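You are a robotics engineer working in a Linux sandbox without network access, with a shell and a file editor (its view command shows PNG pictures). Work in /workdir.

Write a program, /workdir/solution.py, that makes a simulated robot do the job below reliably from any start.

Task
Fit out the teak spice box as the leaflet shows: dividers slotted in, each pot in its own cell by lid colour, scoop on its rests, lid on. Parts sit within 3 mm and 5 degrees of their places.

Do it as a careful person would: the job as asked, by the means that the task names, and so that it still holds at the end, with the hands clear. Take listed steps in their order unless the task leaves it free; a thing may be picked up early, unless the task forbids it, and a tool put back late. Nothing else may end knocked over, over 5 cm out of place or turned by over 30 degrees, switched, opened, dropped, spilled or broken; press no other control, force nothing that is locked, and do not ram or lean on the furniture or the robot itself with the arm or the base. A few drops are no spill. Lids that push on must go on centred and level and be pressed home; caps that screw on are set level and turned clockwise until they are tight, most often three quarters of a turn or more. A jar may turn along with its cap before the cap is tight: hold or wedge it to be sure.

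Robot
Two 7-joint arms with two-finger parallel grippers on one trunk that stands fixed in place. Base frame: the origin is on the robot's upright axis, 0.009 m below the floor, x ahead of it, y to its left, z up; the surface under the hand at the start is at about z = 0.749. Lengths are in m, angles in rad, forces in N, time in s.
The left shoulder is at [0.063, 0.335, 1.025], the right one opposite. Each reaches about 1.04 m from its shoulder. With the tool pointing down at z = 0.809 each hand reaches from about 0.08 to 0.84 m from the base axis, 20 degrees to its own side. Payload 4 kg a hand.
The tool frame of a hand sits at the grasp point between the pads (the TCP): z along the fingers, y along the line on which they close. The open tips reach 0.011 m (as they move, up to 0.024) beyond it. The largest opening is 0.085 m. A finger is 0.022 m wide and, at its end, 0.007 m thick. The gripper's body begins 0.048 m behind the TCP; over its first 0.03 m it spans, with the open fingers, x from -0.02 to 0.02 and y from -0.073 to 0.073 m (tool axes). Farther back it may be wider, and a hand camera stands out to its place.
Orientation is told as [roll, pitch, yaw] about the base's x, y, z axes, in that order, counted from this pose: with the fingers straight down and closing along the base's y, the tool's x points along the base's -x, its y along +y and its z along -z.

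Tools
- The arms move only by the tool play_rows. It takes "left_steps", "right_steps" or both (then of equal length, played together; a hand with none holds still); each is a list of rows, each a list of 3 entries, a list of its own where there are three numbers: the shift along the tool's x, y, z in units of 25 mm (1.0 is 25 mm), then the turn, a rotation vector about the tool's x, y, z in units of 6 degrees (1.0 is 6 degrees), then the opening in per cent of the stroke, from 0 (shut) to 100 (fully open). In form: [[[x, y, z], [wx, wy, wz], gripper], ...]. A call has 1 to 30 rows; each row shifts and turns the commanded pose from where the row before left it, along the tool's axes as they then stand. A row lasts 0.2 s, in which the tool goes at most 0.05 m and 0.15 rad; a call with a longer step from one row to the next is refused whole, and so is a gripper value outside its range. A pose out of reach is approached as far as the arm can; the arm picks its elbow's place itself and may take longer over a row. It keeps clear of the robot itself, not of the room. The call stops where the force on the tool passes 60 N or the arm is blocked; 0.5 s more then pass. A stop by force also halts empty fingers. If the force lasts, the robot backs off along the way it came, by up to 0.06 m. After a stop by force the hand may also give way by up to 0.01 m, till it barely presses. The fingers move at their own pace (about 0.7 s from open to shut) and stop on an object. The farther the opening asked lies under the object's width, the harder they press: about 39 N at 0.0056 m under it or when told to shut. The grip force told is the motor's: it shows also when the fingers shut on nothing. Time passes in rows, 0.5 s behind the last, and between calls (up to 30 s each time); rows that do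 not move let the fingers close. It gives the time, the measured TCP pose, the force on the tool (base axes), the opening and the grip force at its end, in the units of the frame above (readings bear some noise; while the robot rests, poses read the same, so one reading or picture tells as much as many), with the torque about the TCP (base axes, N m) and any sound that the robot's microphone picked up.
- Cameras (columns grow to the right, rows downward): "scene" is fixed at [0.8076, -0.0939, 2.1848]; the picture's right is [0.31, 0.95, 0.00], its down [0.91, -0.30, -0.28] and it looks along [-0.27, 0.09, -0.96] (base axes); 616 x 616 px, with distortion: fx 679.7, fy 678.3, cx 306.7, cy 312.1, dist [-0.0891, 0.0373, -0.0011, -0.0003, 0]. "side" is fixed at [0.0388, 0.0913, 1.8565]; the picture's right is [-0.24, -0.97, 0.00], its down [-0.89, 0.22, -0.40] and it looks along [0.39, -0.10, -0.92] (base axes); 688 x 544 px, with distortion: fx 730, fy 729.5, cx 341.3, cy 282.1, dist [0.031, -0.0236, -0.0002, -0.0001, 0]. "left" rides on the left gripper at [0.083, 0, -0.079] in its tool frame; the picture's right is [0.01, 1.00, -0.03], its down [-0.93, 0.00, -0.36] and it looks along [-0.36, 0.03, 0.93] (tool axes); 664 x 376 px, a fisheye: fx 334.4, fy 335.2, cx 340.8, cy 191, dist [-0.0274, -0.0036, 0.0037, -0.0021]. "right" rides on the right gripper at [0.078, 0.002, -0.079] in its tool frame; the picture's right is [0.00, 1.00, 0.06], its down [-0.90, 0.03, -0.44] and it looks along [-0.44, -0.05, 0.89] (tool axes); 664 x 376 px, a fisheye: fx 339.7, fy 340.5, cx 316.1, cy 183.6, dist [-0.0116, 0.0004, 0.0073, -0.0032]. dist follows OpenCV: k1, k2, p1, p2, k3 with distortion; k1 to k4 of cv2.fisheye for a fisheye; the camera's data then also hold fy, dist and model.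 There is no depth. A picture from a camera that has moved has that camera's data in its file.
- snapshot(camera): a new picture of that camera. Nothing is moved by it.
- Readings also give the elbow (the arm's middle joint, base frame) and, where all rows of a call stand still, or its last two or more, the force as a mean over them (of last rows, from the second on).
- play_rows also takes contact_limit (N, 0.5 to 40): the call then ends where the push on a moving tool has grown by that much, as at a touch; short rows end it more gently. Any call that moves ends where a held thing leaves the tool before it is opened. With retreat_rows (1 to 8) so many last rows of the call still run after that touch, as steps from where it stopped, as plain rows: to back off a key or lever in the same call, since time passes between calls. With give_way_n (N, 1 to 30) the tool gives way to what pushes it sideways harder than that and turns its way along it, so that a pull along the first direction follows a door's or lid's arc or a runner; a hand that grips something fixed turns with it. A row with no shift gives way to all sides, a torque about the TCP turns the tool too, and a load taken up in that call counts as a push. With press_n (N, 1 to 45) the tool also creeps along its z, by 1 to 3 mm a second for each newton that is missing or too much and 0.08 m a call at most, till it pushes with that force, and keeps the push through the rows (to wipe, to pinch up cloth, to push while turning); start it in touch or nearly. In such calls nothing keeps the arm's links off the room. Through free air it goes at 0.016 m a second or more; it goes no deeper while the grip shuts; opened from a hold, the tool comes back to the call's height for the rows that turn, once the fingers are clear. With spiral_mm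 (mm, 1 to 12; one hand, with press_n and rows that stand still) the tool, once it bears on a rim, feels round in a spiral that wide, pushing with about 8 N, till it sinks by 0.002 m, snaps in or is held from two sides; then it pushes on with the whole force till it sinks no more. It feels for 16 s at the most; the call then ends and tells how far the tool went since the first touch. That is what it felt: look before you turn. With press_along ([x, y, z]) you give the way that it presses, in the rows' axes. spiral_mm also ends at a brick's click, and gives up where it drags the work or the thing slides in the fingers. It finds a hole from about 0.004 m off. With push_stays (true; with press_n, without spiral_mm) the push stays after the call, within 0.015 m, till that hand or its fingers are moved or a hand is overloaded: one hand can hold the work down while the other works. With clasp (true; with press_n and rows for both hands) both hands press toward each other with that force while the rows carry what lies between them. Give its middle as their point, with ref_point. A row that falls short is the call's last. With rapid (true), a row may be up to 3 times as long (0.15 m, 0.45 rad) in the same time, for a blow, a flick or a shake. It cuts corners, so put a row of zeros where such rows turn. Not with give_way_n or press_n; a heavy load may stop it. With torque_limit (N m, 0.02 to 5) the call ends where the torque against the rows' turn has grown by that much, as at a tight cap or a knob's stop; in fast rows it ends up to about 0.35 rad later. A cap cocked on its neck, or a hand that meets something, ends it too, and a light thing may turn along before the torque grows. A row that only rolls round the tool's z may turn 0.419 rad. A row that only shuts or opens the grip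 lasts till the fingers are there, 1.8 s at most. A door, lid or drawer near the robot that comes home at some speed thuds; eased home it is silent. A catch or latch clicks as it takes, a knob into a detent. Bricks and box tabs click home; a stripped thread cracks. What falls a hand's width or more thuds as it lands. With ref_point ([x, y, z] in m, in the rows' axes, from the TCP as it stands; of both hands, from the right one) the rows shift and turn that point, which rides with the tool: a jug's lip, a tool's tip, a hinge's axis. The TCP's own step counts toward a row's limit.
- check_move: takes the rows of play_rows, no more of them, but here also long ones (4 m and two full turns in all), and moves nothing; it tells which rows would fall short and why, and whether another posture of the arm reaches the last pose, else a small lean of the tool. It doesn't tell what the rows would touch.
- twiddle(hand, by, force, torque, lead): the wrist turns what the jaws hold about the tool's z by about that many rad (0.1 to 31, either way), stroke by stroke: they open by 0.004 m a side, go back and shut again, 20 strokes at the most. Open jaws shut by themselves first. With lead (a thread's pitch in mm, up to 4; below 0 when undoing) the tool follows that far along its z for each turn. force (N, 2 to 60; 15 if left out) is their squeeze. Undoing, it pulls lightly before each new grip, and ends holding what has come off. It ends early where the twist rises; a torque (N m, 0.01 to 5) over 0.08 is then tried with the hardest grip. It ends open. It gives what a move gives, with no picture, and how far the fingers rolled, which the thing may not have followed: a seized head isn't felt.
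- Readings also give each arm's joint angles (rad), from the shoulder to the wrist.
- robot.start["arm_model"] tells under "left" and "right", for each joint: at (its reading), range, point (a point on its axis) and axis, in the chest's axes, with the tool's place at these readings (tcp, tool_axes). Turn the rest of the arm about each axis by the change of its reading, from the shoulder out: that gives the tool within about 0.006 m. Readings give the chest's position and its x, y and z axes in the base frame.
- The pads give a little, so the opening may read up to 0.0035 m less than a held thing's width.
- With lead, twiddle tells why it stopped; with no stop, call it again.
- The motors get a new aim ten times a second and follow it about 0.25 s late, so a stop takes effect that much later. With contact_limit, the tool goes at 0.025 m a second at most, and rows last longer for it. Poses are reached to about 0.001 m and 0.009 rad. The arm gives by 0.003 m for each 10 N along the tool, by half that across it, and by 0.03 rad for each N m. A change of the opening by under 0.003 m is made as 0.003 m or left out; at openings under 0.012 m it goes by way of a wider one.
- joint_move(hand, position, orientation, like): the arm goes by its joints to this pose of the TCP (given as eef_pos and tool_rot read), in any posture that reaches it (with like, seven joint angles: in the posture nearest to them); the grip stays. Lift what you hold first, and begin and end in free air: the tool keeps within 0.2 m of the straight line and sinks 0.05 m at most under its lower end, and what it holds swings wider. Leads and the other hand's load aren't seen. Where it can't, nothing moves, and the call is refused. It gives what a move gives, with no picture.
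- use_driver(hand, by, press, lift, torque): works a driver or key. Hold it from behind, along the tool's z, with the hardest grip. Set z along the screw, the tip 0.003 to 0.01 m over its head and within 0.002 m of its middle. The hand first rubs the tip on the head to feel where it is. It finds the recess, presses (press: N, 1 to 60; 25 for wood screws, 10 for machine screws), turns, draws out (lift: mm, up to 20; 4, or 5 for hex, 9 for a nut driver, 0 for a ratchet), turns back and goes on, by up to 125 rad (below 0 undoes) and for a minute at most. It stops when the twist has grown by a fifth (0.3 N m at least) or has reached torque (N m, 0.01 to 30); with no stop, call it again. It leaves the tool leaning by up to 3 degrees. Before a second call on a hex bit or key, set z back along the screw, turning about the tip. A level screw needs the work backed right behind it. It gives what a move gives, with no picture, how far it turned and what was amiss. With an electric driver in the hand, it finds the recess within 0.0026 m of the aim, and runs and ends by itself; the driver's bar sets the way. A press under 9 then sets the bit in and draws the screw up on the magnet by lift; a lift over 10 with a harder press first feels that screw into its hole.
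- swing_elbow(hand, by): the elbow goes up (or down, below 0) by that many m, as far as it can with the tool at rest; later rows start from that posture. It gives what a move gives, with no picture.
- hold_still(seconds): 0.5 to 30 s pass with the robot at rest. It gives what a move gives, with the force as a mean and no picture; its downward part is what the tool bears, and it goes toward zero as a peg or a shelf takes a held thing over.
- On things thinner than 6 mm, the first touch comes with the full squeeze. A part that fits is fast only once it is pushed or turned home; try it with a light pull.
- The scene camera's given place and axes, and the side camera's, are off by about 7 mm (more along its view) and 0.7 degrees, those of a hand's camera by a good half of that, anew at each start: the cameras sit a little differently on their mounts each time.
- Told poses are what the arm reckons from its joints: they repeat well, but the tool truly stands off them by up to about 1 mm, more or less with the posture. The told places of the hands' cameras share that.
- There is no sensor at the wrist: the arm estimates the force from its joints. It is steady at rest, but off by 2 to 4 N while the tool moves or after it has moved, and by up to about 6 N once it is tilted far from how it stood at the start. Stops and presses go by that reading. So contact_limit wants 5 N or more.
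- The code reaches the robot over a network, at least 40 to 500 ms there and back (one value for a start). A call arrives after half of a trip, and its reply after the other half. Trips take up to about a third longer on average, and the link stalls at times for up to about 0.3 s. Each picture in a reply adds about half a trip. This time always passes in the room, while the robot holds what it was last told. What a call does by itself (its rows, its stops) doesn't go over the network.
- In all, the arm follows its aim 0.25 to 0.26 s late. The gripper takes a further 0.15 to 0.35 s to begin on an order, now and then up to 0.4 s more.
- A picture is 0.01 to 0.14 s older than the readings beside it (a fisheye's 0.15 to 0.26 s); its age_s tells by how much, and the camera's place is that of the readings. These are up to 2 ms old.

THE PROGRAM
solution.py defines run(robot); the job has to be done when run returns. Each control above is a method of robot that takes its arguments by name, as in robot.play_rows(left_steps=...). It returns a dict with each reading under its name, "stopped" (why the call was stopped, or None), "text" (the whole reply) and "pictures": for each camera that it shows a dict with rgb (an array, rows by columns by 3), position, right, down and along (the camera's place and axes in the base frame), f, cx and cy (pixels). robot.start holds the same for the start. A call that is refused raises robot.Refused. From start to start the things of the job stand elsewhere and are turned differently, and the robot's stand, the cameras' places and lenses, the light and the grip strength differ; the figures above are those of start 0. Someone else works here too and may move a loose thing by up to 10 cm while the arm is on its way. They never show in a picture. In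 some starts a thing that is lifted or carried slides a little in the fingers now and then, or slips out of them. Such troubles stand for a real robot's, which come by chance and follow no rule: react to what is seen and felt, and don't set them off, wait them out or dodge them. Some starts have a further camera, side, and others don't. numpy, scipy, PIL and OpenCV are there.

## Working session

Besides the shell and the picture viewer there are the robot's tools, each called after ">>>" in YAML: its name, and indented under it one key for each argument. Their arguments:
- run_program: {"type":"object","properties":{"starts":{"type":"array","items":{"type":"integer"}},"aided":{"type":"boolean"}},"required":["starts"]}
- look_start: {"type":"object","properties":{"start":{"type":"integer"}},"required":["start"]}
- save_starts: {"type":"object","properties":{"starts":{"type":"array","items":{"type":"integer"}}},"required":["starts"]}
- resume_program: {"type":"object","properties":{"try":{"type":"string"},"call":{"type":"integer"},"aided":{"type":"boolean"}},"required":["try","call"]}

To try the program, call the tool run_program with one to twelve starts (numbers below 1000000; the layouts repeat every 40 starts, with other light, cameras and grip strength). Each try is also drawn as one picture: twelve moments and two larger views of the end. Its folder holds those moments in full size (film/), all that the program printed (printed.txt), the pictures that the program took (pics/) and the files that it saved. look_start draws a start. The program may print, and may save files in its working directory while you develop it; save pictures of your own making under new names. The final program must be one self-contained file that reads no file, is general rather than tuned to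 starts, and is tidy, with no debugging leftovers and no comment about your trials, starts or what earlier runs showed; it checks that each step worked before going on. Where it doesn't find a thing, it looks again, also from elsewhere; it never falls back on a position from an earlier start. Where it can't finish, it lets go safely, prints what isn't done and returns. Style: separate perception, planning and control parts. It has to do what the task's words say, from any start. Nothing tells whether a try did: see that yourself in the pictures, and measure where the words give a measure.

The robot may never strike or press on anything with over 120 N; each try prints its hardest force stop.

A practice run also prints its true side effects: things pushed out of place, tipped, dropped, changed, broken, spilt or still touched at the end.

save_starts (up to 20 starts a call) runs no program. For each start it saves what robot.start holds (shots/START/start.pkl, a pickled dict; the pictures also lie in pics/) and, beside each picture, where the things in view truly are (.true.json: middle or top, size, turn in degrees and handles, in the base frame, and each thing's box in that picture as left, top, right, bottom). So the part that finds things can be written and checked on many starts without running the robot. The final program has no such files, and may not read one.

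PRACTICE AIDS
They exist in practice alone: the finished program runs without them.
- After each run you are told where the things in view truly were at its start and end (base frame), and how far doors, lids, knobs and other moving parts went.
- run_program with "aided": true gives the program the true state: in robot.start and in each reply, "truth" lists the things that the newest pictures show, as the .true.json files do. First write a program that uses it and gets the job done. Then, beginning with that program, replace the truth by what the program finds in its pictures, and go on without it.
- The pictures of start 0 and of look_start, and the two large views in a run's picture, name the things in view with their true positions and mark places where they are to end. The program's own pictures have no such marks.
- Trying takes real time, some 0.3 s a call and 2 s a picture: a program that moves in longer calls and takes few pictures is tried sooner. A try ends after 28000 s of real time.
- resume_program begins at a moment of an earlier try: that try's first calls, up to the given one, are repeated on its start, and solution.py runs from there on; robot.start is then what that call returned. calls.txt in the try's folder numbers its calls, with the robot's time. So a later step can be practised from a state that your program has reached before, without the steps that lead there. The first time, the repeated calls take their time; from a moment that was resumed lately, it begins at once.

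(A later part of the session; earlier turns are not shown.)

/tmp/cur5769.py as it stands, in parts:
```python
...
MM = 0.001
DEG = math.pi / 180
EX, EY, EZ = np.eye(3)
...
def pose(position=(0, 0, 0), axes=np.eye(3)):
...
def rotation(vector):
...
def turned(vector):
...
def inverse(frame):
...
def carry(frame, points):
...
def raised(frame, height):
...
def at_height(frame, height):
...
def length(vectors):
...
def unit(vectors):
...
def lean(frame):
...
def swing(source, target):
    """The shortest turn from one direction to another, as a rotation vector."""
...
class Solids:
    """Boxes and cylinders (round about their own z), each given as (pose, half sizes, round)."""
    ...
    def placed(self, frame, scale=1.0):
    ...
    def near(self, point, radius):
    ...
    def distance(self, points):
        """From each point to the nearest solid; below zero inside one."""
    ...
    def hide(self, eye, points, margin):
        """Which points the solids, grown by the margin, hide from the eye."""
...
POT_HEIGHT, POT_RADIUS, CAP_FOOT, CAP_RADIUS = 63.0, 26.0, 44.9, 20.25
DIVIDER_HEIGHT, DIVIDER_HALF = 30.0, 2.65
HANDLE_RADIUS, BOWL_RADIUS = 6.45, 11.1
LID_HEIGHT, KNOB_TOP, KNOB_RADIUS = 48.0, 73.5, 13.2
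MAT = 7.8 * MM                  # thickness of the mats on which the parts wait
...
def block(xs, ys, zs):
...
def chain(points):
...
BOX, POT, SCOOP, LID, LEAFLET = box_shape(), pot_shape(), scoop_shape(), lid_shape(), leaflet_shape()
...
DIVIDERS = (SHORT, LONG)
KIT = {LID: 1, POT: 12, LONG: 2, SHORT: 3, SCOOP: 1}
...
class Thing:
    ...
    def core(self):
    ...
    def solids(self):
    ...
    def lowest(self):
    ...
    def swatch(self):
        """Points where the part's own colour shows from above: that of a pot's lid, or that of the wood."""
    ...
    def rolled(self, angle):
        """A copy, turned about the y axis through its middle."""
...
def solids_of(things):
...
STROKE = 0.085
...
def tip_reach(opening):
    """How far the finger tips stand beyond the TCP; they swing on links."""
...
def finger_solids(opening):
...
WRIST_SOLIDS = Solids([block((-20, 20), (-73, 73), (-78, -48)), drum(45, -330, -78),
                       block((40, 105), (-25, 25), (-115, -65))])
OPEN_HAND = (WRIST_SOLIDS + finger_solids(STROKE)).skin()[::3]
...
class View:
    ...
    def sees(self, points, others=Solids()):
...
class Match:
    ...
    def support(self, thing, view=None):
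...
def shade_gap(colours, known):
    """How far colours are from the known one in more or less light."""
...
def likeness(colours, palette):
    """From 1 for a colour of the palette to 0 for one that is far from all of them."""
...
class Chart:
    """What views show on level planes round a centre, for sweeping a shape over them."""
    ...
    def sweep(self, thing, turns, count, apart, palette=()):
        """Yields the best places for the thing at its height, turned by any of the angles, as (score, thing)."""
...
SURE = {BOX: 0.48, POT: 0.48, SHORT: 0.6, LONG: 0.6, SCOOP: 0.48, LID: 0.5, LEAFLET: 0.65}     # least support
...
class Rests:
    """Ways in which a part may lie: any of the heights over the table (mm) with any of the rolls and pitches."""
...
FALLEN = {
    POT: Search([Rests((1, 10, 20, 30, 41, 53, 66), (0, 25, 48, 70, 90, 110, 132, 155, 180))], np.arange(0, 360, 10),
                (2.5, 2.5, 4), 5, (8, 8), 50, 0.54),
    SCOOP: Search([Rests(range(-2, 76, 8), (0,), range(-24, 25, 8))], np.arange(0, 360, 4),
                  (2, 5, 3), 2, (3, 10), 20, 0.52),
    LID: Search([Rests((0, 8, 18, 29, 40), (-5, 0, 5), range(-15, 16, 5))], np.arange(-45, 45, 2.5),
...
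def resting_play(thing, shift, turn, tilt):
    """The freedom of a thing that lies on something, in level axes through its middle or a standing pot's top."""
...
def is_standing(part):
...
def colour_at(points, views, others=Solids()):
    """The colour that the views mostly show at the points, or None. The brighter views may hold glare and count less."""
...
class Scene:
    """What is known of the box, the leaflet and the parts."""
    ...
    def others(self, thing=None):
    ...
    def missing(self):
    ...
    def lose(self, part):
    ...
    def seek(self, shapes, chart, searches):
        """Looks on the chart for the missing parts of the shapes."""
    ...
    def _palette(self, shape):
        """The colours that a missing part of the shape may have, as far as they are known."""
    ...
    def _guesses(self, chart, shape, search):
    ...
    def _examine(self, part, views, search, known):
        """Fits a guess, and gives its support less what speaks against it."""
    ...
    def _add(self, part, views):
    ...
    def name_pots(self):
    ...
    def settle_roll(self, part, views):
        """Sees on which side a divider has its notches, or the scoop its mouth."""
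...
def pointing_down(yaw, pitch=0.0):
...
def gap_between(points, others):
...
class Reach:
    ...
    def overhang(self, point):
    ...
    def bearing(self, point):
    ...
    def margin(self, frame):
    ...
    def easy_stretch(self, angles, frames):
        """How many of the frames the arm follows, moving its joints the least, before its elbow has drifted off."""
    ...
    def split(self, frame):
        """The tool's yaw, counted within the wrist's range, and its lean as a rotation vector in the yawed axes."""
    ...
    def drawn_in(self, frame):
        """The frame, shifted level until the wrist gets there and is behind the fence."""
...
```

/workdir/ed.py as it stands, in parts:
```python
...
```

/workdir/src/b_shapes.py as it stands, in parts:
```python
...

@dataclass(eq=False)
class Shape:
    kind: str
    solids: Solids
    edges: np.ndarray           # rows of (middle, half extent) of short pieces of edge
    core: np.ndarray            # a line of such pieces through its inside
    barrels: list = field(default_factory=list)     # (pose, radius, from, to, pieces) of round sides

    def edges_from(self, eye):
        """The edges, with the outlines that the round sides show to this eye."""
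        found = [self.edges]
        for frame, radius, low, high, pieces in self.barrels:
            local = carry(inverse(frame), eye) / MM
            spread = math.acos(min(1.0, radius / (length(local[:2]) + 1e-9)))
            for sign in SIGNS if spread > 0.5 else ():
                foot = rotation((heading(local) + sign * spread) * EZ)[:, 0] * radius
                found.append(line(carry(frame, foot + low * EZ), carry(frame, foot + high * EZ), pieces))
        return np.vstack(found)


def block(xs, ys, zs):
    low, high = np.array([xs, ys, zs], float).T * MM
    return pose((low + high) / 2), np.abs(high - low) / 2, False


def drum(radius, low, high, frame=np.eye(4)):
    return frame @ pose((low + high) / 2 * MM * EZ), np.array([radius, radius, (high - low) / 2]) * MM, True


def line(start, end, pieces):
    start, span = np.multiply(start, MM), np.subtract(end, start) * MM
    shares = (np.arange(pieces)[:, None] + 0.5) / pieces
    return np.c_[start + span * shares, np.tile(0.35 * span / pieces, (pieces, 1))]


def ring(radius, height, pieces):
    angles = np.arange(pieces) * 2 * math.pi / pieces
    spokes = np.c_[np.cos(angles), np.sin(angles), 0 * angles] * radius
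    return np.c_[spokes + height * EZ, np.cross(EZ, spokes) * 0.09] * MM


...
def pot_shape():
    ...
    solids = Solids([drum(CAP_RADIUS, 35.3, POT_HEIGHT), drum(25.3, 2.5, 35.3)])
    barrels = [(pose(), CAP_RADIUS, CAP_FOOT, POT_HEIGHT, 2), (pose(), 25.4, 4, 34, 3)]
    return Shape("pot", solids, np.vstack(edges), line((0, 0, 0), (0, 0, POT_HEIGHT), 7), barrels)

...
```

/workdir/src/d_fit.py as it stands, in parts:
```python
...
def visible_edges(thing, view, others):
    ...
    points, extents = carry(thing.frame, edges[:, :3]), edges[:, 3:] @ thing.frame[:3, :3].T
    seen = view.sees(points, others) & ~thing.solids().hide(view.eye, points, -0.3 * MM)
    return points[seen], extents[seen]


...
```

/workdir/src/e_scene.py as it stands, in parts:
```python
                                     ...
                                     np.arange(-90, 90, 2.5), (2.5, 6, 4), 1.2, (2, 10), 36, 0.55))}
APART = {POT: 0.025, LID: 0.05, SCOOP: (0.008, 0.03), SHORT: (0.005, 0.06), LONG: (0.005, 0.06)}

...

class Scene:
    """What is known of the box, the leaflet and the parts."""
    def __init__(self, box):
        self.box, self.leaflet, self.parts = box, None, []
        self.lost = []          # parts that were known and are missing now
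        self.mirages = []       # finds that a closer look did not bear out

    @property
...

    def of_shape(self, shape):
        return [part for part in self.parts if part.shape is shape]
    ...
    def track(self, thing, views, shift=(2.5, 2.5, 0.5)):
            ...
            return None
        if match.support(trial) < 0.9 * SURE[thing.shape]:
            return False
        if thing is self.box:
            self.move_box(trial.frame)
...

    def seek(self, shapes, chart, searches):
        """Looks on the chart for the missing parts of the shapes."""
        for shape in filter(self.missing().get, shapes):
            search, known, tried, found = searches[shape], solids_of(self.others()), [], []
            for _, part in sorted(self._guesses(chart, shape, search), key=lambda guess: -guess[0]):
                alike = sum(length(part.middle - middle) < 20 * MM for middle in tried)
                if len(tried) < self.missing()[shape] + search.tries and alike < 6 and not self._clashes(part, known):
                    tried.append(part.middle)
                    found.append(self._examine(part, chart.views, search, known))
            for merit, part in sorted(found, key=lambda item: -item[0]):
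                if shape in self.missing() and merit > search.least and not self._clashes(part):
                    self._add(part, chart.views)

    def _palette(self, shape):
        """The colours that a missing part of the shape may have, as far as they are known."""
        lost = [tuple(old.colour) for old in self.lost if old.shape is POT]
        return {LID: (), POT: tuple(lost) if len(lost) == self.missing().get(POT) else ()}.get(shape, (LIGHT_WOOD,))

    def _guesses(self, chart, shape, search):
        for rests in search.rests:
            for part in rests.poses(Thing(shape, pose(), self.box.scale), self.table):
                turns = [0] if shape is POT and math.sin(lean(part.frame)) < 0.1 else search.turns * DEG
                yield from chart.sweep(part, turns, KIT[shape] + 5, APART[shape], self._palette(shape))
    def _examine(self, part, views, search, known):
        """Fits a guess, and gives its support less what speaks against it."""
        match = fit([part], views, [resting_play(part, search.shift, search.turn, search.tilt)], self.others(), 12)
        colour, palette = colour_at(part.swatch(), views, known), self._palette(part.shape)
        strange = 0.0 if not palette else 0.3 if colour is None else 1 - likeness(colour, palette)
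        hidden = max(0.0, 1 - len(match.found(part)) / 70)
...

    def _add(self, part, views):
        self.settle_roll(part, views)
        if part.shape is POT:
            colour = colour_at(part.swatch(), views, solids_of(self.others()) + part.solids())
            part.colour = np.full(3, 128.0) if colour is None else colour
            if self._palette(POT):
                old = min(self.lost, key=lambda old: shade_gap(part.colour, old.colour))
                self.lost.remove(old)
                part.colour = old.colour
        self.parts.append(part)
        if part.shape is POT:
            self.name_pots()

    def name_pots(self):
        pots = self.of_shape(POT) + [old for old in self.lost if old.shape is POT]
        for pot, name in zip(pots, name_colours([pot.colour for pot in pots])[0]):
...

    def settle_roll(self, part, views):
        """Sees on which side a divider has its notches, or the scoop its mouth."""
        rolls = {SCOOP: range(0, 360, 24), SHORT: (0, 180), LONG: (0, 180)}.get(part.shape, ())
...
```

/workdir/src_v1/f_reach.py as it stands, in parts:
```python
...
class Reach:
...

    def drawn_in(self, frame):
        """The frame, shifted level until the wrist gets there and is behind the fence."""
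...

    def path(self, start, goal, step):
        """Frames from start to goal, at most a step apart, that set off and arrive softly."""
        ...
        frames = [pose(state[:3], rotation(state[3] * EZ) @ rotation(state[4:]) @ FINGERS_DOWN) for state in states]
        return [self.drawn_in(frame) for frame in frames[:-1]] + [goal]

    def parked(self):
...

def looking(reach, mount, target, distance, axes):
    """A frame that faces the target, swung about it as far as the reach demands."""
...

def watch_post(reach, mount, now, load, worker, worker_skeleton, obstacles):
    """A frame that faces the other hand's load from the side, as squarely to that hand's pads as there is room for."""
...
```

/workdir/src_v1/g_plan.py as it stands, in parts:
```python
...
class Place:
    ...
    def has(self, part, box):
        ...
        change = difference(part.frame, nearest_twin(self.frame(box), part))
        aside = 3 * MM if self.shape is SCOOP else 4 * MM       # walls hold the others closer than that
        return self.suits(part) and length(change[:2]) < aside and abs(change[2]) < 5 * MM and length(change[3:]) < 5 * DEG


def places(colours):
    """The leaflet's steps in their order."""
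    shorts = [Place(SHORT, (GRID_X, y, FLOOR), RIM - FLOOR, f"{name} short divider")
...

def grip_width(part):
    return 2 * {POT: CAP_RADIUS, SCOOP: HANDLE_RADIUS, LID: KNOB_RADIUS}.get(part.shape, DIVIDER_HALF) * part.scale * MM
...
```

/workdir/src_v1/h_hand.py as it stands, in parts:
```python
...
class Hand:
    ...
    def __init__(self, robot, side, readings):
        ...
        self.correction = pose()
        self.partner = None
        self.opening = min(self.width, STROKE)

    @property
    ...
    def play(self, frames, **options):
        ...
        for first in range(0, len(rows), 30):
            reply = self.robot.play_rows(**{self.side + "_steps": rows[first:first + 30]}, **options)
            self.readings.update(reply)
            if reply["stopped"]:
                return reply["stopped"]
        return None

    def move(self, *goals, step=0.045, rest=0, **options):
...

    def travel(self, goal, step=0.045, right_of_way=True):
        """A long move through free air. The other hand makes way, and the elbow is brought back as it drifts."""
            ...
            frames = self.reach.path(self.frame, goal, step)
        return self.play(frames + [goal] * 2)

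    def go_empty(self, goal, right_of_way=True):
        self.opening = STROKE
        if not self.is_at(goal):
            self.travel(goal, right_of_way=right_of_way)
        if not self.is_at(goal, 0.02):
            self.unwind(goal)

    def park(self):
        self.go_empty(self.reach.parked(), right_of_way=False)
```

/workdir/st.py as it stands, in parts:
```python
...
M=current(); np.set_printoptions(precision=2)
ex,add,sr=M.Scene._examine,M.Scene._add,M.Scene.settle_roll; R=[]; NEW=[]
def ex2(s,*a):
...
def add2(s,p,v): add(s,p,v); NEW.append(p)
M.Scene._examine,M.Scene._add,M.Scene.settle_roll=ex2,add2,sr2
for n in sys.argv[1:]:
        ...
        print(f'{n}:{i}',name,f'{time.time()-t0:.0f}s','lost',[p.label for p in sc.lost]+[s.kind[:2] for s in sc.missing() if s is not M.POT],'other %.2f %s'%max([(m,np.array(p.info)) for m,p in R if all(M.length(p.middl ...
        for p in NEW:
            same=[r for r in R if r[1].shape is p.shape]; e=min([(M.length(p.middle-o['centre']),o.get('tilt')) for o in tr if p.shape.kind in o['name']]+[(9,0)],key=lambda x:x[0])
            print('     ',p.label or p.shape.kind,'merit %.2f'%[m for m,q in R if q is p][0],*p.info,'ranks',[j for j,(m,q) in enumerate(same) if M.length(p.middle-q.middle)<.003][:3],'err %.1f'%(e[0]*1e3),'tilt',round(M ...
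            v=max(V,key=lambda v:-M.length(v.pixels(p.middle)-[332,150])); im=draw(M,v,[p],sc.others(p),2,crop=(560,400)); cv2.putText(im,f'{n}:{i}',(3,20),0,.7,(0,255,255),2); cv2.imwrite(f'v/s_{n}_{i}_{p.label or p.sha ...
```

```bash
cd /workdir && cat > q2.py <<'E'
from ed import sub
sub('b','''[(pose(), CAP_RADIUS, CAP_FOOT, POT_HEIGHT, 2), (pose(), 25.4, 4, 34, 3)]''','''[(pose(), CAP_RADIUS, CAP_FOOT, POT_HEIGHT, 4), (pose(), 25.4, 4, 34, 7)]''')
sub('d','''    seen = view.sees(points, others) & ~thing.solids().hide(view.eye, points, -0.3 * MM)
''','''    seen = view.sees(points, others) & ~thing.solids().hide(view.eye, points, -0.3 * MM)
    seen &= length(np.cross(unit(extents), unit(points - view.eye))) > 0.15
''')
sub('e',('    def seek(self, shapes','    def _palette'),'''    def seek(self, shapes, chart, searches):
        """Adds the missing parts of the shapes that the chart shows."""
        for shape in filter(self.missing().get, shapes):
            for merit, part in self.finds(shape, chart, searches[shape]):
                if shape in self.missing() and merit > searches[shape].least and not self.clashes(part):
                    self._add(part, chart.views)

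    def finds(self, shape, chart, search):
        """What on the chart may be a missing part of the shape, the likeliest first: a list of (merit, part)."""
        known, wanted, tried, found = solids_of(self.others()), self.missing()[shape], [], []
        for _, part in sorted(self._guesses(chart, shape, search), key=lambda guess: -guess[0]):
            alike = sum(length(part.middle - middle) < 20 * MM and abs(lean(part.frame) - angle) < 15 * DEG
                        for middle, angle in tried)
            if len(tried) < wanted + search.tries and alike < 3 and not self.clashes(part, known):
                tried.append((part.middle, lean(part.frame)))
                found.append(self._examine(part, chart.views, search, known))
        found.sort(key=lambda item: -item[0])
        for (_, part), roll in itertools.product(found[:wanted + search.tries // 10], LOOK_ALIKE_ROLLS[shape]):
            found.append(self._examine(part.rolled(roll * DEG), chart.views, search, known))
        return sorted(found, key=lambda item: -item[0])

''',('        strange = 0.0 if','    def _add'),'''        strange = 0.0 if not palette else 0.6 if colour is None else 1 - likeness(colour, palette)
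        hidden = max(0.0, 1 - len(match.found(part)) / (160 if part.shape in DIVIDERS else 80))
        sunk = part.lowest() < self.table - 3 * MM
        part.info = (round(match.support(part), 2), len(match.found(part)), round(float(strange), 1))
        return match.support(part) - 0.12 * strange - 0.4 * hidden - 0.2 * sunk + 0.02 * is_standing(part), part

    def clashes(self, part, known=None):
        known = known or solids_of(self.others())
        least = 12 * MM if part.shape is POT else 1.5 * MM
        return (known.near(part.middle, 0.15).distance(part.core()) < least).mean() > 0.35

''','        self.settle_roll(part, views)\n','',('\n    def settle_roll',None),'',
'''        self.lost = []          # parts that were known and are missing now
        self.mirages = []       # finds that a closer look did not bear out
''','''        self.lost = []          # pots that were known and are missing now
''','APART = {','''LOOK_ALIKE_ROLLS = {POT: (0, 180), LID: (0,), SCOOP: range(0, 360, 24),
                    **dict.fromkeys(DIVIDERS, (0, 20, -20, 160, 180, 200))}
APART = {''',''' for old in self.lost if old.shape is POT]
        return''',''' for old in self.lost]
        return''','''[old for old in self.lost if old.shape is POT]''','self.lost')
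sub('st.py','ex,add,sr=M.Scene._examine,M.Scene._add,M.Scene.settle_roll','ex,add=M.Scene._examine,M.Scene._add','M.Scene._examine,M.Scene._add,M.Scene.settle_roll=ex2,add2,sr2','M.Scene._examine,M.Scene._add=ex2,add2',",p.rolls if len(p.rolls)==2 else ''","",
"        for p in NEW:","        for p in NEW[:0]: pass\n        for p in NEW:")
E
python q2.py; rm v/s_*; (python st.py 3 8 13 > /tmp/a.txt 2>&1 &  python st.py 17 22 39 > /tmp/b.txt 2>&1; wait); cat /tmp/a.txt /tmp/b.txt | sed 's/ divider//; s/   */ /g; s/ranks \[.*\] err/e/; s/other \([0-9.]*\).*/o\1/; s/ merit//; s/lost \[\] //' | tr '\n' ';' | sed 's/;\([0-9]\)/\n\1/g'
```

```text
3:1 middle short 14s o0.56; short 0.82 0.84 276 0.2 e 1.8 tilt 88 87
3:2 right short 13s o0.50; short 0.65 0.66 245 0.1 e 1.6 tilt 128 126
3:3 black pot 12s o0.46; black 0.66 0.66 316 0.0 e 1.0 tilt 89 90
3:4 yellow pot 29s o0.60; yellow 0.74 0.74 392 0.0 e 0.5 tilt 81 80; long 0.79 0.8 275 0.0 e 0.7 tilt 64 64
3:5 purple pot 11s o0.54; purple 0.73 0.73 282 0.0 e 0.2 tilt 70 71
8:1 back long 14s o0.70; long 0.87 0.87 329 0.0 e 1.2 tilt 91 92
8:2 scoop 11s o0.59; scoop 0.75 0.75 180 0.0 e 9000.0 tilt 158 0
8:3 purple pot 10s lost ['purple'] o0.39
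8:4 grey pot 10s lost ['purple'] o0.48; grey 0.74 0.74 300 0.0 e 137.4 tilt 53 0
8:5 right short 20s lost ['purple'] o0.62; short 0.85 0.86 249 0.1 e 0.9 tilt 90 91
8:6 front long 21s lost ['purple'] o0.66; long 0.82 0.8 300 0.0 e 0.3 tilt 0 0
8:7 middle short 17s lost ['purple'] o0.51; short 0.78 0.76 247 0.0 e 0.9 tilt 0 0
8:8 black pot 11s lost ['purple'] o0.46; orange 0.82 0.8 393 0.0 e 1.0 tilt 1 0; black 0.55 0.53 358 0.0 e 7.5 tilt 13 90
13:1 front long 13s o0.57; long 0.73 0.73 296 0.0 e 0.8 tilt 72 61
13:2 brown pot 9s o0.49; brown 0.58 0.58 261 0.0 e 2.3 tilt 92 90
13:3 green pot 9s o0.46; green 0.67 0.67 270 0.0 e 1.5 tilt 91 90
13:4 right short 11s o0.75; short 0.80 0.8 255 0.0 e 1.3 tilt 90 89
13:5 purple pot 10s o0.38; purple 0.74 0.74 307 0.0 e 1.9 tilt 89 90
13:6 middle short 9s o0.48; short 0.76 0.78 240 0.2 e 1.5 tilt 58 59
13:7 back long 22s o0.57; long 0.74 0.75 301 0.1 e 1.3 tilt 52 52; scoop 0.77 0.75 145 0.0 e 9000.0 tilt 6 0
17:1 right short 13s o0.59; short 0.85 0.85 238 0.0 e 0.8 tilt 90 90
17:2 purple pot 12s lost ['purple'] o0.57
17:3 white pot 12s lost ['purple', 'white'] o0.50
17:4 middle short 24s lost ['purple', 'white', 'sh'] o0.53; short 0.80 0.84 251 0.3 e 1.6 tilt 100 99
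17:5 front long 24s lost ['purple', 'white', 'sh'] o0.60; long 0.81 0.81 325 0.0 e 0.8 tilt 88 90
17:6 back long 24s lost ['purple', 'white', 'sh'] o0.61; long 0.83 0.85 329 0.1 e 1.7 tilt 80 80
17:7 red pot 10s lost ['purple', 'white', 'sh'] o0.51; red 0.70 0.7 318 0.0 e 0.8 tilt 90 90
17:8 brown pot 12s lost ['purple', 'white', 'sh'] o0.45; black 0.67 0.65 366 0.0 e 1.3 tilt 1 0; brown 0.66 0.66 282 0.0 e 1.1 tilt 85 90
22:1 grey pot 12s o0.39; white 0.80 0.78 369 0.0 e 1.6 tilt 2 0; grey 0.75 0.75 328 0.0 e 68.4 tilt 89 0
22:2 front long 14s o0.60; long 0.74 0.75 338 0.1 e 0.5 tilt 124 124
22:3 brown pot 10s lost ['brown'] o0.49; orange 0.78 0.76 305 0.0 e 3.3 tilt 1 0
22:4 right short 18s lost ['brown'] o0.78; short 0.83 0.83 263 0.0 e 0.6 tilt 88 85
22:5 back long 21s lost ['brown'] o0.63; long 0.77 0.77 310 0.2 e 0.8 tilt 0 0
22:6 middle short 19s lost ['brown'] o0.56; short 0.83 0.83 241 0.0 e 1.1 tilt 90 90; short 0.70 0.7 265 0.0 e 0.6 tilt 93 90
39:1 green pot 10s o0.47; green 0.62 0.62 239 0.0 e 2.3 tilt 86 90
39:2 back long 14s o0.64; long 0.79 0.8 295 0.1 e 0.7 tilt 29 30
39:3 middle short 10s o0.55; short 0.72 0.73 250 0.1 e 1.7 tilt 44 44
39:4 scoop 11s o0.39; scoop 0.72 0.71 214 0.1 e 9000.0 tilt 24 0
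39:5 black pot 9s o0.41; black 0.67 0.67 284 0.0 e 0.7 tilt 45 44
39:6 front long 12s o0.45; long 0.55 0.55 198 0.0 e 53.2 tilt 72 30
39:7 purple pot 8s o0.34; purple 0.61 0.68 150 0.6 e 9000.0 tilt 178 0
39:8 pink pot 29s lost ['pink'] o0.63; long 0.78 0.78 290 0.0 e 9000.0 tilt 89 0; long 0.72 0.72 316 0.0 e 9000.0 tilt 84 0; scoop 0.75 0.76 162 0.1 e 9000.0 tilt 177 0;
```

```bash
cd /workdir && cat > q.py <<'E'
from sd import *
M=current(); np.set_printoptions(precision=0); ims=[]
n,i=8,8
E=events(f'016/{n}'); T=[mt(M,t) for t in E[0][1]]; sc=M.Scene(T[0]); sc.parts=[t for t in T if t.shape in M.KIT]
name,(k,centre),VV=E[i]; V=[mv(M,v[0]) for v in VV]; p=T[k]; sc.lose(p); known=M.solids_of(sc.others()); c=np.array((.575,.203,.766))
print({(*o['centre'],o['yaw'],o['tilt']) for v in VV for o in v[1] if 'pepper' in o['name']})
for s,g in sorted(sc._guesses(M.Chart(V,centre,.27,.003),p.shape,M.FALLEN[p.shape]),key=lambda g:-g[0]):
    if M.length(g.middle-c)<.025 and abs(M.lean(g.frame)-1.57)<.4:
        print('%.2f'%s,g.middle*1e3,g.frame[:3,2]*100,sc.clashes(g),end=' '); print('%.2f'%sc._examine(g,V,M.FALLEN[p.shape],known)[0],g.middle*1e3,g.frame[:3,2]*100)
R=[]
for a in range(0,360,15):
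    g=M.Thing(M.POT,M.turned(a*M.DEG*M.EZ)@M.turned(90*M.DEG*M.EY),p.scale); g.frame=M.pose(c-g.middle)@g.frame; R.append(sc._examine(g,V,M.FALLEN[p.shape],known))
m,g=max(R,key=lambda r:r[0]); print(m,g.middle*1e3,g.frame[:3,2]*100)
ch=M.Chart(V,c,.07,.003); print([(round(s,2),q.middle*1e3) for s,q in ch.sweep(g,[0],2,.01,sc._palette(M.POT))],[(round(s,2),q.middle*1e3) for s,q in ch.sweep(g,[0],2,.01)],p.colour,M.colour_at(g.swatch(),V))
E
python q.py
```

```text
{(0.575, 0.203, 0.766, -143.0, 90)}
0.40 [587. 206. 764.] [-81. -47. -34.] False 0.23 [585. 204. 759.] [-75. -54. -39.]
0.40 [578. 206. 769.] [ 50. -87.   0.] False 0.48 [574. 205. 766.] [ 45. -89.   5.]
0.37 [590. 206. 773.] [-81. -47. -34.] False 0.45 [589. 201. 768.] [-74. -63. -23.]
0.37 [575. 206. 760.] [ 50. -87.   0.] False 0.48 [574. 205. 765.] [ 44. -90.   4.]
0.35 [584. 203. 767.] [-72. -60.  34.] False 0.48 [582. 200. 765.] [-68. -73.   7.]
0.35 [590. 203. 776.] [-81. -47.  34.] False 0.45 [587. 202. 775.] [-65. -59.  47.]
0.35 [578. 206. 779.] [ 50. -87.   0.] False 0.51 [578. 206. 768.] [ 62. -78.   9.]
0.33 [575. 188. 783.] [ 60.  72. -34.] True 0.45 [576. 187. 773.] [ 54.  65. -54.]
0.33 [593. 206. 783.] [-81. -47. -34.] False 0.43 [588. 201. 780.] [-65. -52. -56.]
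0.32 [569. 191. 773.] [ 60.  72. -34.] True 0.46 [576. 187. 772.] [ 59.  67. -45.]
0.32 [563. 185. 767.] [72. 60. 34.] True 0.48 [562. 184. 767.] [74. 67. 11.]
0.31 [563. 185. 776.] [72. 60. 34.] True 0.48 [562. 184. 768.] [74. 66. 10.]
0.30 [563. 188. 764.] [ 60.  72. -34.] True 0.44 [563. 183. 769.] [74. 68.  3.]
0.29 [575. 194. 789.] [77. 64.  0.] False 0.46 [574. 197. 783.] [85. 53. -6.]
0.6939800997851574 [575. 203. 767.] [-62.  79.  -0.]
[(0.4, array([575., 203., 767.])), (0.3, array([596., 179., 767.]))] [(0.25, array([575., 203., 767.])), (0.19, array([605., 158., 767.]))] [53. 49. 47.] [56. 49. 46.]
```

```bash
cd /workdir && cat > q2.py <<'E'
from ed import sub
# ---------------- perception
sub('e','''                found.append(self._examine(part, chart.views, search, known))
        found.sort(key=lambda item: -item[0])
        for (_, part), roll in itertools.product(found[:wanted + search.tries // 10], LOOK_ALIKE_ROLLS[shape]):
''','''                found += [self._examine(part.rolled(roll * DEG), chart.views, search, known) for roll in search.sides]
        found.sort(key=lambda item: -item[0])
        rolls = {POT: (0,), LID: (0,), SCOOP: range(0, 360, 24)}.get(shape, (0, 20, -20))
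        for (_, part), roll in itertools.product(found[:wanted + search.tries // 10], rolls):
''',('LOOK_ALIKE_ROLLS = ','APART = '),'',('@dataclass\nclass Search','APART = '),'''@dataclass
class Search:
    """How a shape is sought."""
    rests: list
    turns: np.ndarray       # about the upright, in degrees
    play: tuple             # what is left to the fit: shift (mm), turn and tilt (degrees)
    tries: int              # how many guesses are fitted
    least: float            # the merit that a find needs
    sides: tuple = (0,)     # rolls that look alike from afar


LAID_OUT = {
    POT: Search([Rests([10])], np.zeros(1), ((2, 2, 3), 4, 6), 4, 0.56),
    SCOOP: Search([Rests([6, 13])], np.arange(0, 360, 2), ((2, 5, 2), 1, (2, 10)), 6, 0.5),
    LID: Search([Rests([8])], np.arange(-45, 45, 3), (2.5, 1, 0.8), 4, 0.52),
    **dict.fromkeys(DIVIDERS, Search([Rests([8])], np.arange(-45, 45, 1.2), ((2, 5, 2), 1, (1, 2)), 4, 0.62))}
FALLEN = {
    POT: Search([Rests((1, 10, 20, 30, 41, 53, 66), (0, 25, 48, 70, 90, 110, 132, 155, 180))],
                np.arange(0, 360, 10), ((2.5, 2.5, 4), 5, 8), 44, 0.56, (0, 180)),
    SCOOP: Search([Rests(range(-2, 76, 8), (0,), range(-24, 25, 8))],
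                  np.arange(0, 360, 4), ((2, 5, 3), 2, (3, 10)), 19, 0.52),
    LID: Search([Rests((0, 8, 18, 29, 40), (-5, 0, 5), range(-15, 16, 5))],
                np.arange(-45, 45, 2.5), ((3, 3, 4), 1, 2), 12, 0.55),
    **dict.fromkeys(DIVIDERS, Search(
        [Rests((0, 8, 16, 28, 40), range(0, 180, 30)), Rests((2, 10, 22, 40), (0, 90), (-9, -4, 4, 9)),
         Rests((2, 10), (60, 90, 120), (-19, -14, 14, 19)), Rests((22, 50, 64), (90,))],
        np.arange(-90, 90, 2.5), ((2.5, 6, 4), 1.2, (2, 10)), 30, 0.6, (0, 180)))}
''','resting_play(part, search.shift, search.turn, search.tilt)','resting_play(part, *search.play)',
'''        self.lost = []          # pots that were known and are missing now
''','''        self.lost = []          # pots that were known and are missing now
        self.homes = []         # the parts as they were laid out
        self.bumps = Solids()   # where the fingers met something unknown
''','''    def of_shape(self, shape):''','''    def tall_things(self):
        """The leaflet, and the wall that runs along the table's left edge."""
        edge = max([self.box.middle[1] + 0.67] + [part.middle[1] + 0.024 for part in self.parts])
        wall = Solids([block((-2000, 2000), (0, 100), (0, 2000))]).placed(pose(edge * EY))
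        return wall + solids_of(filter(None, [self.leaflet]))

    def of_shape(self, shape):''','''        if match.support(trial) < 0.9 * SURE[thing.shape]:
            return False
''','''        colour = colour_at(trial.swatch(), views, solids_of(self.others(thing))) if thing.shape is POT else None
        if match.support(trial) < 0.9 * SURE[thing.shape] or is_another(thing, colour):
            return False
''',('    def _add(self','    def name_pots'),'''    def _add(self, part, views):
        self.parts.append(part)
        if part.shape is not POT:
            return
        colour = colour_at(part.swatch(), views, solids_of(self.others()))
        part.colour = np.full(3, 128.0) if colour is None else colour
        if len(self.of_shape(POT) + self.lost) > KIT[POT]:
            old = min(self.lost, key=lambda old: 5 * shade_gap(part.colour, old.colour) + length(part.colour - old.colour))
            self.lost.remove(old)
            if not is_another(replace(old, frame=part.frame), colour):
                part.colour = old.colour
''','''    def name_pots(self):
''','','''class Scene:''','''def is_another(pot, colour):
    """Whether the colour seen on its lid shows that this is not the pot it was taken for."""
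    return colour is not None and is_standing(pot) and shade_gap(colour, pot.colour) > 55


class Scene:''')
# ---------------- reach
sub('f',('    def drawn_in(self','    def path('),'''    def drawn_in(self, frame, slack=0.005, over_fence=0.005):
        """The frame, shifted level until the wrist gets there and is behind the fence."""
        frame = pose(-max(self.overhang(self.wrist(frame)) - over_fence, 0) * EY) @ frame
        wrist = self.wrist(frame) - self.shoulder
        span = np.clip(length(wrist), self.nearest - slack, self.farthest + slack)
        level = wrist * [1, 1, 0]
        return pose(unit(level) * math.sqrt(max(span ** 2 - wrist[2] ** 2, 1e-4)) - level) @ frame

''','''        return [self.drawn_in(frame) for frame in frames[:-1]] + [goal]
''','''        return [self.drawn_in(frame) for frame in frames[:-1]] + [self.drawn_in(goal, 0.011, 0.03)]

    def clear_way(self, start, goal, skin, level, obstacles):
        """The two frames, raised so that between them the skin (points in the tool's frame) clears level and obstacles."""
        for least in level + np.arange(0, 0.26, 0.02):
            ends = [raised(frame, max(0.0, least - carry(frame, skin)[:, 2].min())) for frame in (start, goal)]
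            swept = np.array([carry(frame, skin) for frame in [ends[0], *self.path(*ends, 0.03)]])
            rooms = obstacles.distance(swept).reshape(swept.shape[:2]).min(1)
            if swept[..., 2].min() > level - 0.004 and rooms.min() > 0.7 * min(rooms[0], rooms[-1], 0.04):
                break
        return ends
''',('def looking(','def watch_post'),'''def looking(reach, mount, target, distance, axes, obstacles):
    """A frame that faces the target, swung about it and drawn back as far as reach and obstacles demand."""
    hinge, best = unit(np.cross(EZ, target - reach.shoulder)), (4.0, reach.parked())
    changes = itertools.product(range(-54, 55, 3), range(0, 37, 6), range(-60, 61, 30), (0, 0.08, 0.16))
    for out, inward, spin, back in sorted(changes, key=lambda change: length(np.multiply(change, (1, 1, 0.8, 400)))):
        turn = rotation((out * hinge + reach.sign * inward * EX) * DEG) @ rotation(spin * DEG * EZ)
        frame = facing(mount, target, distance + back, turn @ axes)
        strain = reach.strain(frame) + 0.8 * (reach.margin(frame) < 0.025)
        if strain < best[0] and obstacles.near(frame[:3, 3], 0.2).distance(carry(frame, OPEN_HAND)).min() > 0.025:
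            best = (strain, frame)
        if best[0] < 0.8:
            break
    return best[1]


''')
# ---------------- grasps
sub('g',('        aside = 3 * MM','def places'),'''        aside = 3 * MM if self.shape is SCOOP else 4 * MM       # walls hold the others closer than that
        turn = change[3:] @ part.frame[:3, :3] * [1, 0.4 if self.shape is SCOOP else 1, 1]
        return self.suits(part) and length(change[:2]) < aside and abs(change[2]) < 5 * MM and length(turn) < 5 * DEG


''',('def grip_width',None),'''@dataclass
class Grip:
    """A spot on a part for the finger tips (mm at scale 1). The hand comes down its z and closes along its y."""
    cost: float
    spot: np.ndarray
    width: float
    most_tilt: int
    spins: tuple = (0, 180)


def grips(shape):
    if shape is LID:
        return [Grip(0, pose((KNOB_TOP - 21) * EZ), 2 * KNOB_RADIUS, 30, range(0, 360, 30))]
    if shape is POT:
        side, ends = turned(90 * DEG * EY), turned(90 * DEG * EY) @ turned(90 * DEG * EZ)
        return [Grip(0, pose((POT_HEIGHT - 16) * EZ), 2 * CAP_RADIUS, 50, (0,)),
                Grip(0, pose((-12, 0, 17)) @ side, 2 * POT_RADIUS, 30),
                Grip(0, pose(22 * EZ) @ turned(math.pi * EY), 2 * POT_RADIUS, 40, (0,)),
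                Grip(3, pose((-10, 0, POT_HEIGHT / 2)) @ ends, POT_HEIGHT, 0)]

    def across(height, along, roll, depth):
        return pose((0, along, height)) @ turned(roll * DEG * EY) @ pose(-depth * EZ) @ turned(90 * DEG * EZ)

    if shape is SCOOP:
        rolls = (-14, -7, 0, 7, 14, *range(24, 337, 12))
        return [Grip(abs(along) / 20 + min(abs(roll), 14) / 14 + 5.5 - depth, across(0, along, roll, depth),
                     2 * HANDLE_RADIUS, 20)
                for along, roll, depth in itertools.product((0, 12, -12, -24, 30, 48), rolls, (5.5, 4))]
    alongs = (0, 10, -10, 18, -18, 21, -21, 31, -31, 48, -48)
    by_faces = [Grip((along / 22) ** 2 + (2 - depth) / 12, across(15, along, roll, depth), 2 * DIVIDER_HALF, 40)
                for along, roll, depth in itertools.product(alongs, (0, 180), (2, -3, -6))]
    by_edges = [Grip((along / 30) ** 2 + (5 - depth) / 2, across(15, along, roll, depth), DIVIDER_HEIGHT, 0)
                for along, roll, depth in itertools.product(alongs, (90, 270), (5, 2.5, 1.5))]
    return by_faces + by_edges


@dataclass
class Hold:
    """The tool's frame in a part's, and the part's width between the fingers."""
    cost: float
    frame: np.ndarray
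    width: float


@functools.cache
def holds(shape, scale):
    """All ways to hold a part of the shape, the best first."""
    found = []
    for grip in grips(shape):
        spot, width = pose(grip.spot[:3, 3] * scale * MM, grip.spot[:3, :3]), grip.width * scale * MM
        for spin, tilt in itertools.product(grip.spins, range(-grip.most_tilt, grip.most_tilt + 1, 10)):
            axes = pointing_down(spin * DEG, tilt * DEG)
            tips = 8 * MM * abs(math.sin(tilt * DEG)) * EZ + 6 * MM * axes[:, 2] * [1, 1, 0]
            frame = spot @ pose(tips - tip_reach(width) * axes[:, 2], axes)
            found.append(Hold(grip.cost + (tilt / 35) ** 2, frame, width))
    return sorted(found, key=lambda hold: hold.cost)


@functools.cache
def finger_skin(opening):
    return finger_solids(opening).skin()


def backed_off(frame, distance):
    """The tool's frame drawn back as nearly upward as the planes of its pads allow."""
    return pose(distance * unit(EZ - frame[2, 1] * frame[:3, 1])) @ frame


@dataclass
class Stance:
    """A frame of one hand's tool at a part, with the gap that each finger leaves to it when open."""
    cost: float
    side: str = ""
    hold: Hold = None
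    frame: np.ndarray = None
    gap: float = 0.0


@dataclass
class Transfer:
    """A part's way from where it lies to a goal. If it changes hands, the meeting is its frame at that moment."""
    cost: float
    part: Thing = None
    take: Stance = None
    put: Stance = None
    meeting: np.ndarray = None


class GraspPlanner:
    """Chooses how one hand takes a part and puts it down, by the arm's ease and the room round the fingers."""

    GAPS = np.array([12, 9, 6, 4, 2.5]) * MM
    LIFT = 0.09
    WRIST = WRIST_SOLIDS.skin()

    def __init__(self, scene, part, side, reach):
        self.part, self.side, self.reach = part, side, reach
        self.obstacles = solids_of(scene.others(part)) + scene.tall_things() + scene.bumps
        on_table = part.lowest() < scene.table + 4 * MM and part.middle[2] < scene.table + 13 * MM
        self.ground = scene.table + (0 if on_table else MAT)
        self.holds = holds(part.shape, part.scale)

    def improve(self, best, goals, surcharge):
        """A transfer by this hand to one of the goals that costs less than the best so far, or else that one."""
        for hold in self.holds:
            cost = hold.cost + surcharge
            if cost >= best.cost:
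                break
            put = self.put(hold, goals, best.cost - cost)
            if put.frame is None:
                continue
            take = self.take(hold, best.cost - cost - put.cost, put.frame)
            if cost + take.cost + put.cost < best.cost:
                best = Transfer(cost + take.cost + put.cost, self.part, take, put)
        return best

    def put(self, hold, goals, limit=math.inf):
        return self._best_stance(hold, [(0, goal @ hold.frame) for goal in goals], limit, 3.5 * MM, None)

    def take(self, hold, limit=math.inf, onward=None):
        """The best stance for a hold. A leaning divider may be taken askew, as the fingers set it right."""
        part = self.part
        starts = twins(part.frame, POT) if part.shape is POT else [part.frame]
        options = [(0, start @ hold.frame) for start in starts]
        if part.shape in DIVIDERS and abs(part.frame[2, 0] * part.frame[2, 2]) > 0.05:
            tips = pose(carry(options[0][1], (tip_reach(hold.width) - 0.004) * EZ))
            options += [((skew / 14) ** 2, tips @ turned(skew * DEG * part.frame[:3, 1]) @ inverse(tips) @ options[0][1])
                        for skew in (-28, -19, -10, 10, 19, 28)]
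        return self._best_stance(hold, options, limit, 6 * MM, onward)

    def _best_stance(self, hold, options, limit, wanted_room, onward):
        best = Stance(math.inf)
        efforts = [(skew + self._effort(frame, onward), skew, frame) for skew, frame in options]
        for effort, skew, frame in sorted(efforts, key=lambda item: item[0]):
            if not effort < min(best.cost, limit):
                break
            obstacles = self.obstacles + self.part.solids() if skew else self.obstacles
            room, gap = self._room(frame, hold.width, wanted_room, obstacles)
            cost = effort + 8 * max(0.0, 1 - room / wanted_room) ** 2 if room > -MM else math.inf
            if cost < best.cost:
                best = Stance(cost, self.side, hold, frame, gap)
        return best

    def _effort(self, frame, onward):
        if frame[2, 2] > -0.45:
            return math.inf
        reach, yaw = self.reach, self.reach.split(frame)[0]
        roll = yaw - reach.bearing(reach.wrist(frame)) + math.pi
        spin = 0.0 if onward is None else yaw - reach.split(onward)[0]
        strain = max(reach.strain(frame), reach.strain(raised(frame, self.LIFT)))
        toward_partner = max(0.0, reach.sign * frame[1, 2])
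        return 2 * strain + 0.1 * roll ** 2 + 0.04 * spin ** 2 + (1 + frame[2, 2]) + 2 * toward_partner

    def _room(self, frame, width, wanted, obstacles):
        """The least room on either side of the fingers, with the gap that makes it largest."""
        best, wrist = (-math.inf, 0.0), carry(frame, self.WRIST)
        around = min(obstacles.near(frame[:3, 3], 0.2).distance(wrist).min(), wrist[:, 2].min() - self.ground - 0.015) / 2
        close = obstacles.near(frame[:3, 3], 0.08)
        sinking = tip_reach(width) * frame[2, 2]
        for gap in self.GAPS[(self.GAPS <= 2 * wanted) & (width + 2 * self.GAPS < STROKE)]:
            skin = carry(frame, finger_skin(width + 2 * gap))
            lowest = skin[:, 2].min() + sinking - tip_reach(width + 2 * gap) * frame[2, 2]
            if best[0] < min(gap, wanted, around) and lowest > self.ground - 0.6 * MM:
                best = max(best, (min(gap, around, close.distance(skin).min()), gap))
        return best


def hands_fit(first, second):
    """Whether two hands can share a part with these holds, and each draw back from it."""
    relative = inverse(first.frame) @ second.frame
    bodies = np.array([(0, 0, -0.065), (0, 0, -0.12), (0.075, 0, -0.09)])
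    if gap_between(bodies, carry(relative, bodies)) < 0.1:
        return False
    solids = WRIST_SOLIDS + finger_solids(first.width + 2 * HANDOVER_GAP)
    fingers, wrist = (carry(relative, skin) for skin in (finger_skin(second.width + 2 * HANDOVER_GAP), GraspPlanner.WRIST))
    shifts = [0 * EZ, 0.02 * EZ, 0.04 * EZ, -0.02 * relative[:3, 2], -0.04 * relative[:3, 2]]
    return all(solids.distance(fingers + shift).min() > 0.008 and solids.distance(wrist + shift).min() > 0.014
               for shift in shifts)


def best_meeting(planners, stances, level):
    """Where above the level a part is passed between the hands most easily: (cost, the part's frame)."""
    part, tools = planners[0].part, [stance.hold.frame for stance in stances]
    across = unit(sum(planner.reach.sign * tool[:3, 2] for planner, tool in zip(planners, tools)))
    centred = turned(swing(across + 1e-6, -EY)) @ pose(-(tools[0] + tools[1])[:3, 3] / 2)
    skin = np.vstack([part.shape.solids.skin() * part.scale] + [carry(tool, OPEN_HAND) for tool in tools])
    best = (math.inf, None)
    for spin, yaw, roll in itertools.product(range(0, 360, 15), (0, -25, 25), (0, -20, 20)):
        frame = pose(0.44 * EX) @ turned(np.array([roll, 0, yaw]) * DEG) @ turned(spin * DEG * EY) @ centred
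        frame = raised(frame, level - carry(frame, skin)[:, 2].min())
        if all((frame @ tool)[2, 2] < 0.1 for tool in tools):
            cost = sum(planner.reach.strain(frame @ tool @ pose(back * EZ)) + (frame @ tool)[2, 2] / 2 + 0.5
                       for planner, tool in zip(planners, tools) for back in (0, -HANDOVER_RUN))
            best = min(best, (cost + (abs(yaw) + abs(roll)) / 100, frame), key=lambda option: option[0])
    return best


def improve_by_handover(best, giver, taker, goals, level):
    """A transfer in which the part changes hands in the air, if that costs less than the best so far."""
    takes = [stance for stance in map(giver.take, giver.holds) if stance.hold]
    puts = [stance for stance in (taker.put(hold, goals) for hold in taker.holds if takes) if stance.hold]
    if giver.part.shape is POT:
        puts = [replace(put, hold=replace(put.hold, frame=turned(spin * DEG * EZ) @ put.hold.frame))
                for put in puts for spin in range(0, 360, 90)]
    pairs = sorted(((HANDOVER_COST + take.cost + take.hold.cost + put.cost + put.hold.cost, take, put)
                    for take, put in itertools.product(takes, puts)), key=lambda pair: pair[0])
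    fitting = (pair for pair in pairs if pair[0] < best.cost and hands_fit(pair[1].hold, pair[2].hold))
    for cost, take, put in itertools.islice(fitting, 24):
        strain, meeting = best_meeting((giver, taker), (take, put), level)
        if cost + strain < best.cost:
            best = Transfer(cost + strain, giver.part, take, put, meeting)
    return best


def plan_transfer(scene, reaches, parts, goals):
    """The easiest way to bring one of the parts to one of the goals, or None."""
    planners = [[GraspPlanner(scene, part, side, reach) for side, reach in reaches.items()] for part in parts]
    crossings = [(1.2 * (planner.reach.sign * (planner.part.middle - scene.box.middle)[1] < 0), planner)
                 for planner in itertools.chain(*planners)]
    best = Transfer(math.inf)
    for crossing, planner in sorted(crossings, key=lambda item: item[0]):
        best = planner.improve(best, goals, crossing)
    for pair in planners:
        part = pair[0].part
        if part.shape is not LID and best.cost > HANDOVER_COST and not (best.part and is_standing(best.part)):
            for giver, taker in itertools.permutations(pair):
                best = improve_by_handover(best, giver, taker, goals, scene.table + 0.12)
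    return best if best.part else None


def spare_places(scene, part):
    """Free places where parts like this one were laid out: its poses standing there, then lying there as it does now."""
    others = solids_of(scene.others())
    free = [home for home in scene.homes if home.shape is part.shape and lean(home.frame) < 3 * DEG
            and others.distance(home.solids().skin()).min() > 0]
    standing = [twin for home in free for twin in twins(home.frame, part.shape)]
    foot = np.r_[part.middle[:2], part.lowest()]
    lying = [pose([*home.middle[:2], home.lowest()], rotation(turn * DEG * EZ)) @ pose(-foot) @ part.frame
             for home in free for turn in range(0, 360, 30) if part.shape is POT]
    return standing, lying
''','''@dataclass(eq=False)
class Place:''','''HANDOVER_COST = 3.0
HANDOVER_GAP = 8 * MM       # between the part and each open finger
HANDOVER_RUN = 0.1          # of the straight way by which a hand comes and goes


@dataclass(eq=False)
class Place:''')
# ---------------- hand
sub('h','''        self.partner = None
''','''        self.partner = None
        self.level, self.obstacles = 0.0, Solids()      # what long moves keep above and clear of
''','''            reply = self.robot.play_rows(**{self.side + "_steps": rows[first:first + 30]}, **options)
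            self.readings.update(reply)
''','''            try:
                reply = self.robot.play_rows(**{self.side + "_steps": rows[first:first + 30]}, **options)
            except self.robot.Refused as refusal:
                return str(refusal)
            self.readings.update(reply)
''',('    def travel(self','        swept = '),'''    def fly(self, goal, load=np.zeros((0, 3)), step=0.045, right_of_way=True):
        """Goes over everything, with the points of its load, to the goal or as low over it as that height allows."""
        skin = np.vstack([OPEN_HAND, finger_solids(self.width).skin()[::5], load])
        first, last = self.reach.clear_way(self.frame, goal, skin, self.level, self.obstacles)
        frames = self.reach.path(first, last, step)
        if len(load) and self.easy_stretch(frames) < len(frames):
            first, last = raised(first, 0.04), raised(last, 0.04)
        stopped = None if self.is_at(first, 0.004) else self.move(first, step=0.03)
        return stopped or self.travel(last, step, right_of_way)

    def travel(self, goal, step, right_of_way):
        """A long move through free air. The other hand makes way, and the elbow is brought back as it drifts."""
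        frames = self.reach.path(self.frame, goal, step)
''','''        return self.play(frames + [goal] * 2)''','''        return self.play(frames + frames[-1:] * 2)''',
'''        if not self.is_at(goal):
            self.travel(goal, right_of_way=right_of_way)
        if not self.is_at(goal, 0.02):
''','''        if not self.is_at(goal):
            self.fly(goal, right_of_way=right_of_way)
        if not self.is_at(goal) and self.is_at(at_height(goal, self.frame[2, 3]), 0.02):
            self.move(goal, rest=2)
        if not self.is_at(goal, 0.02):
''')
E
python q2.py
```

```text
(no output)
```

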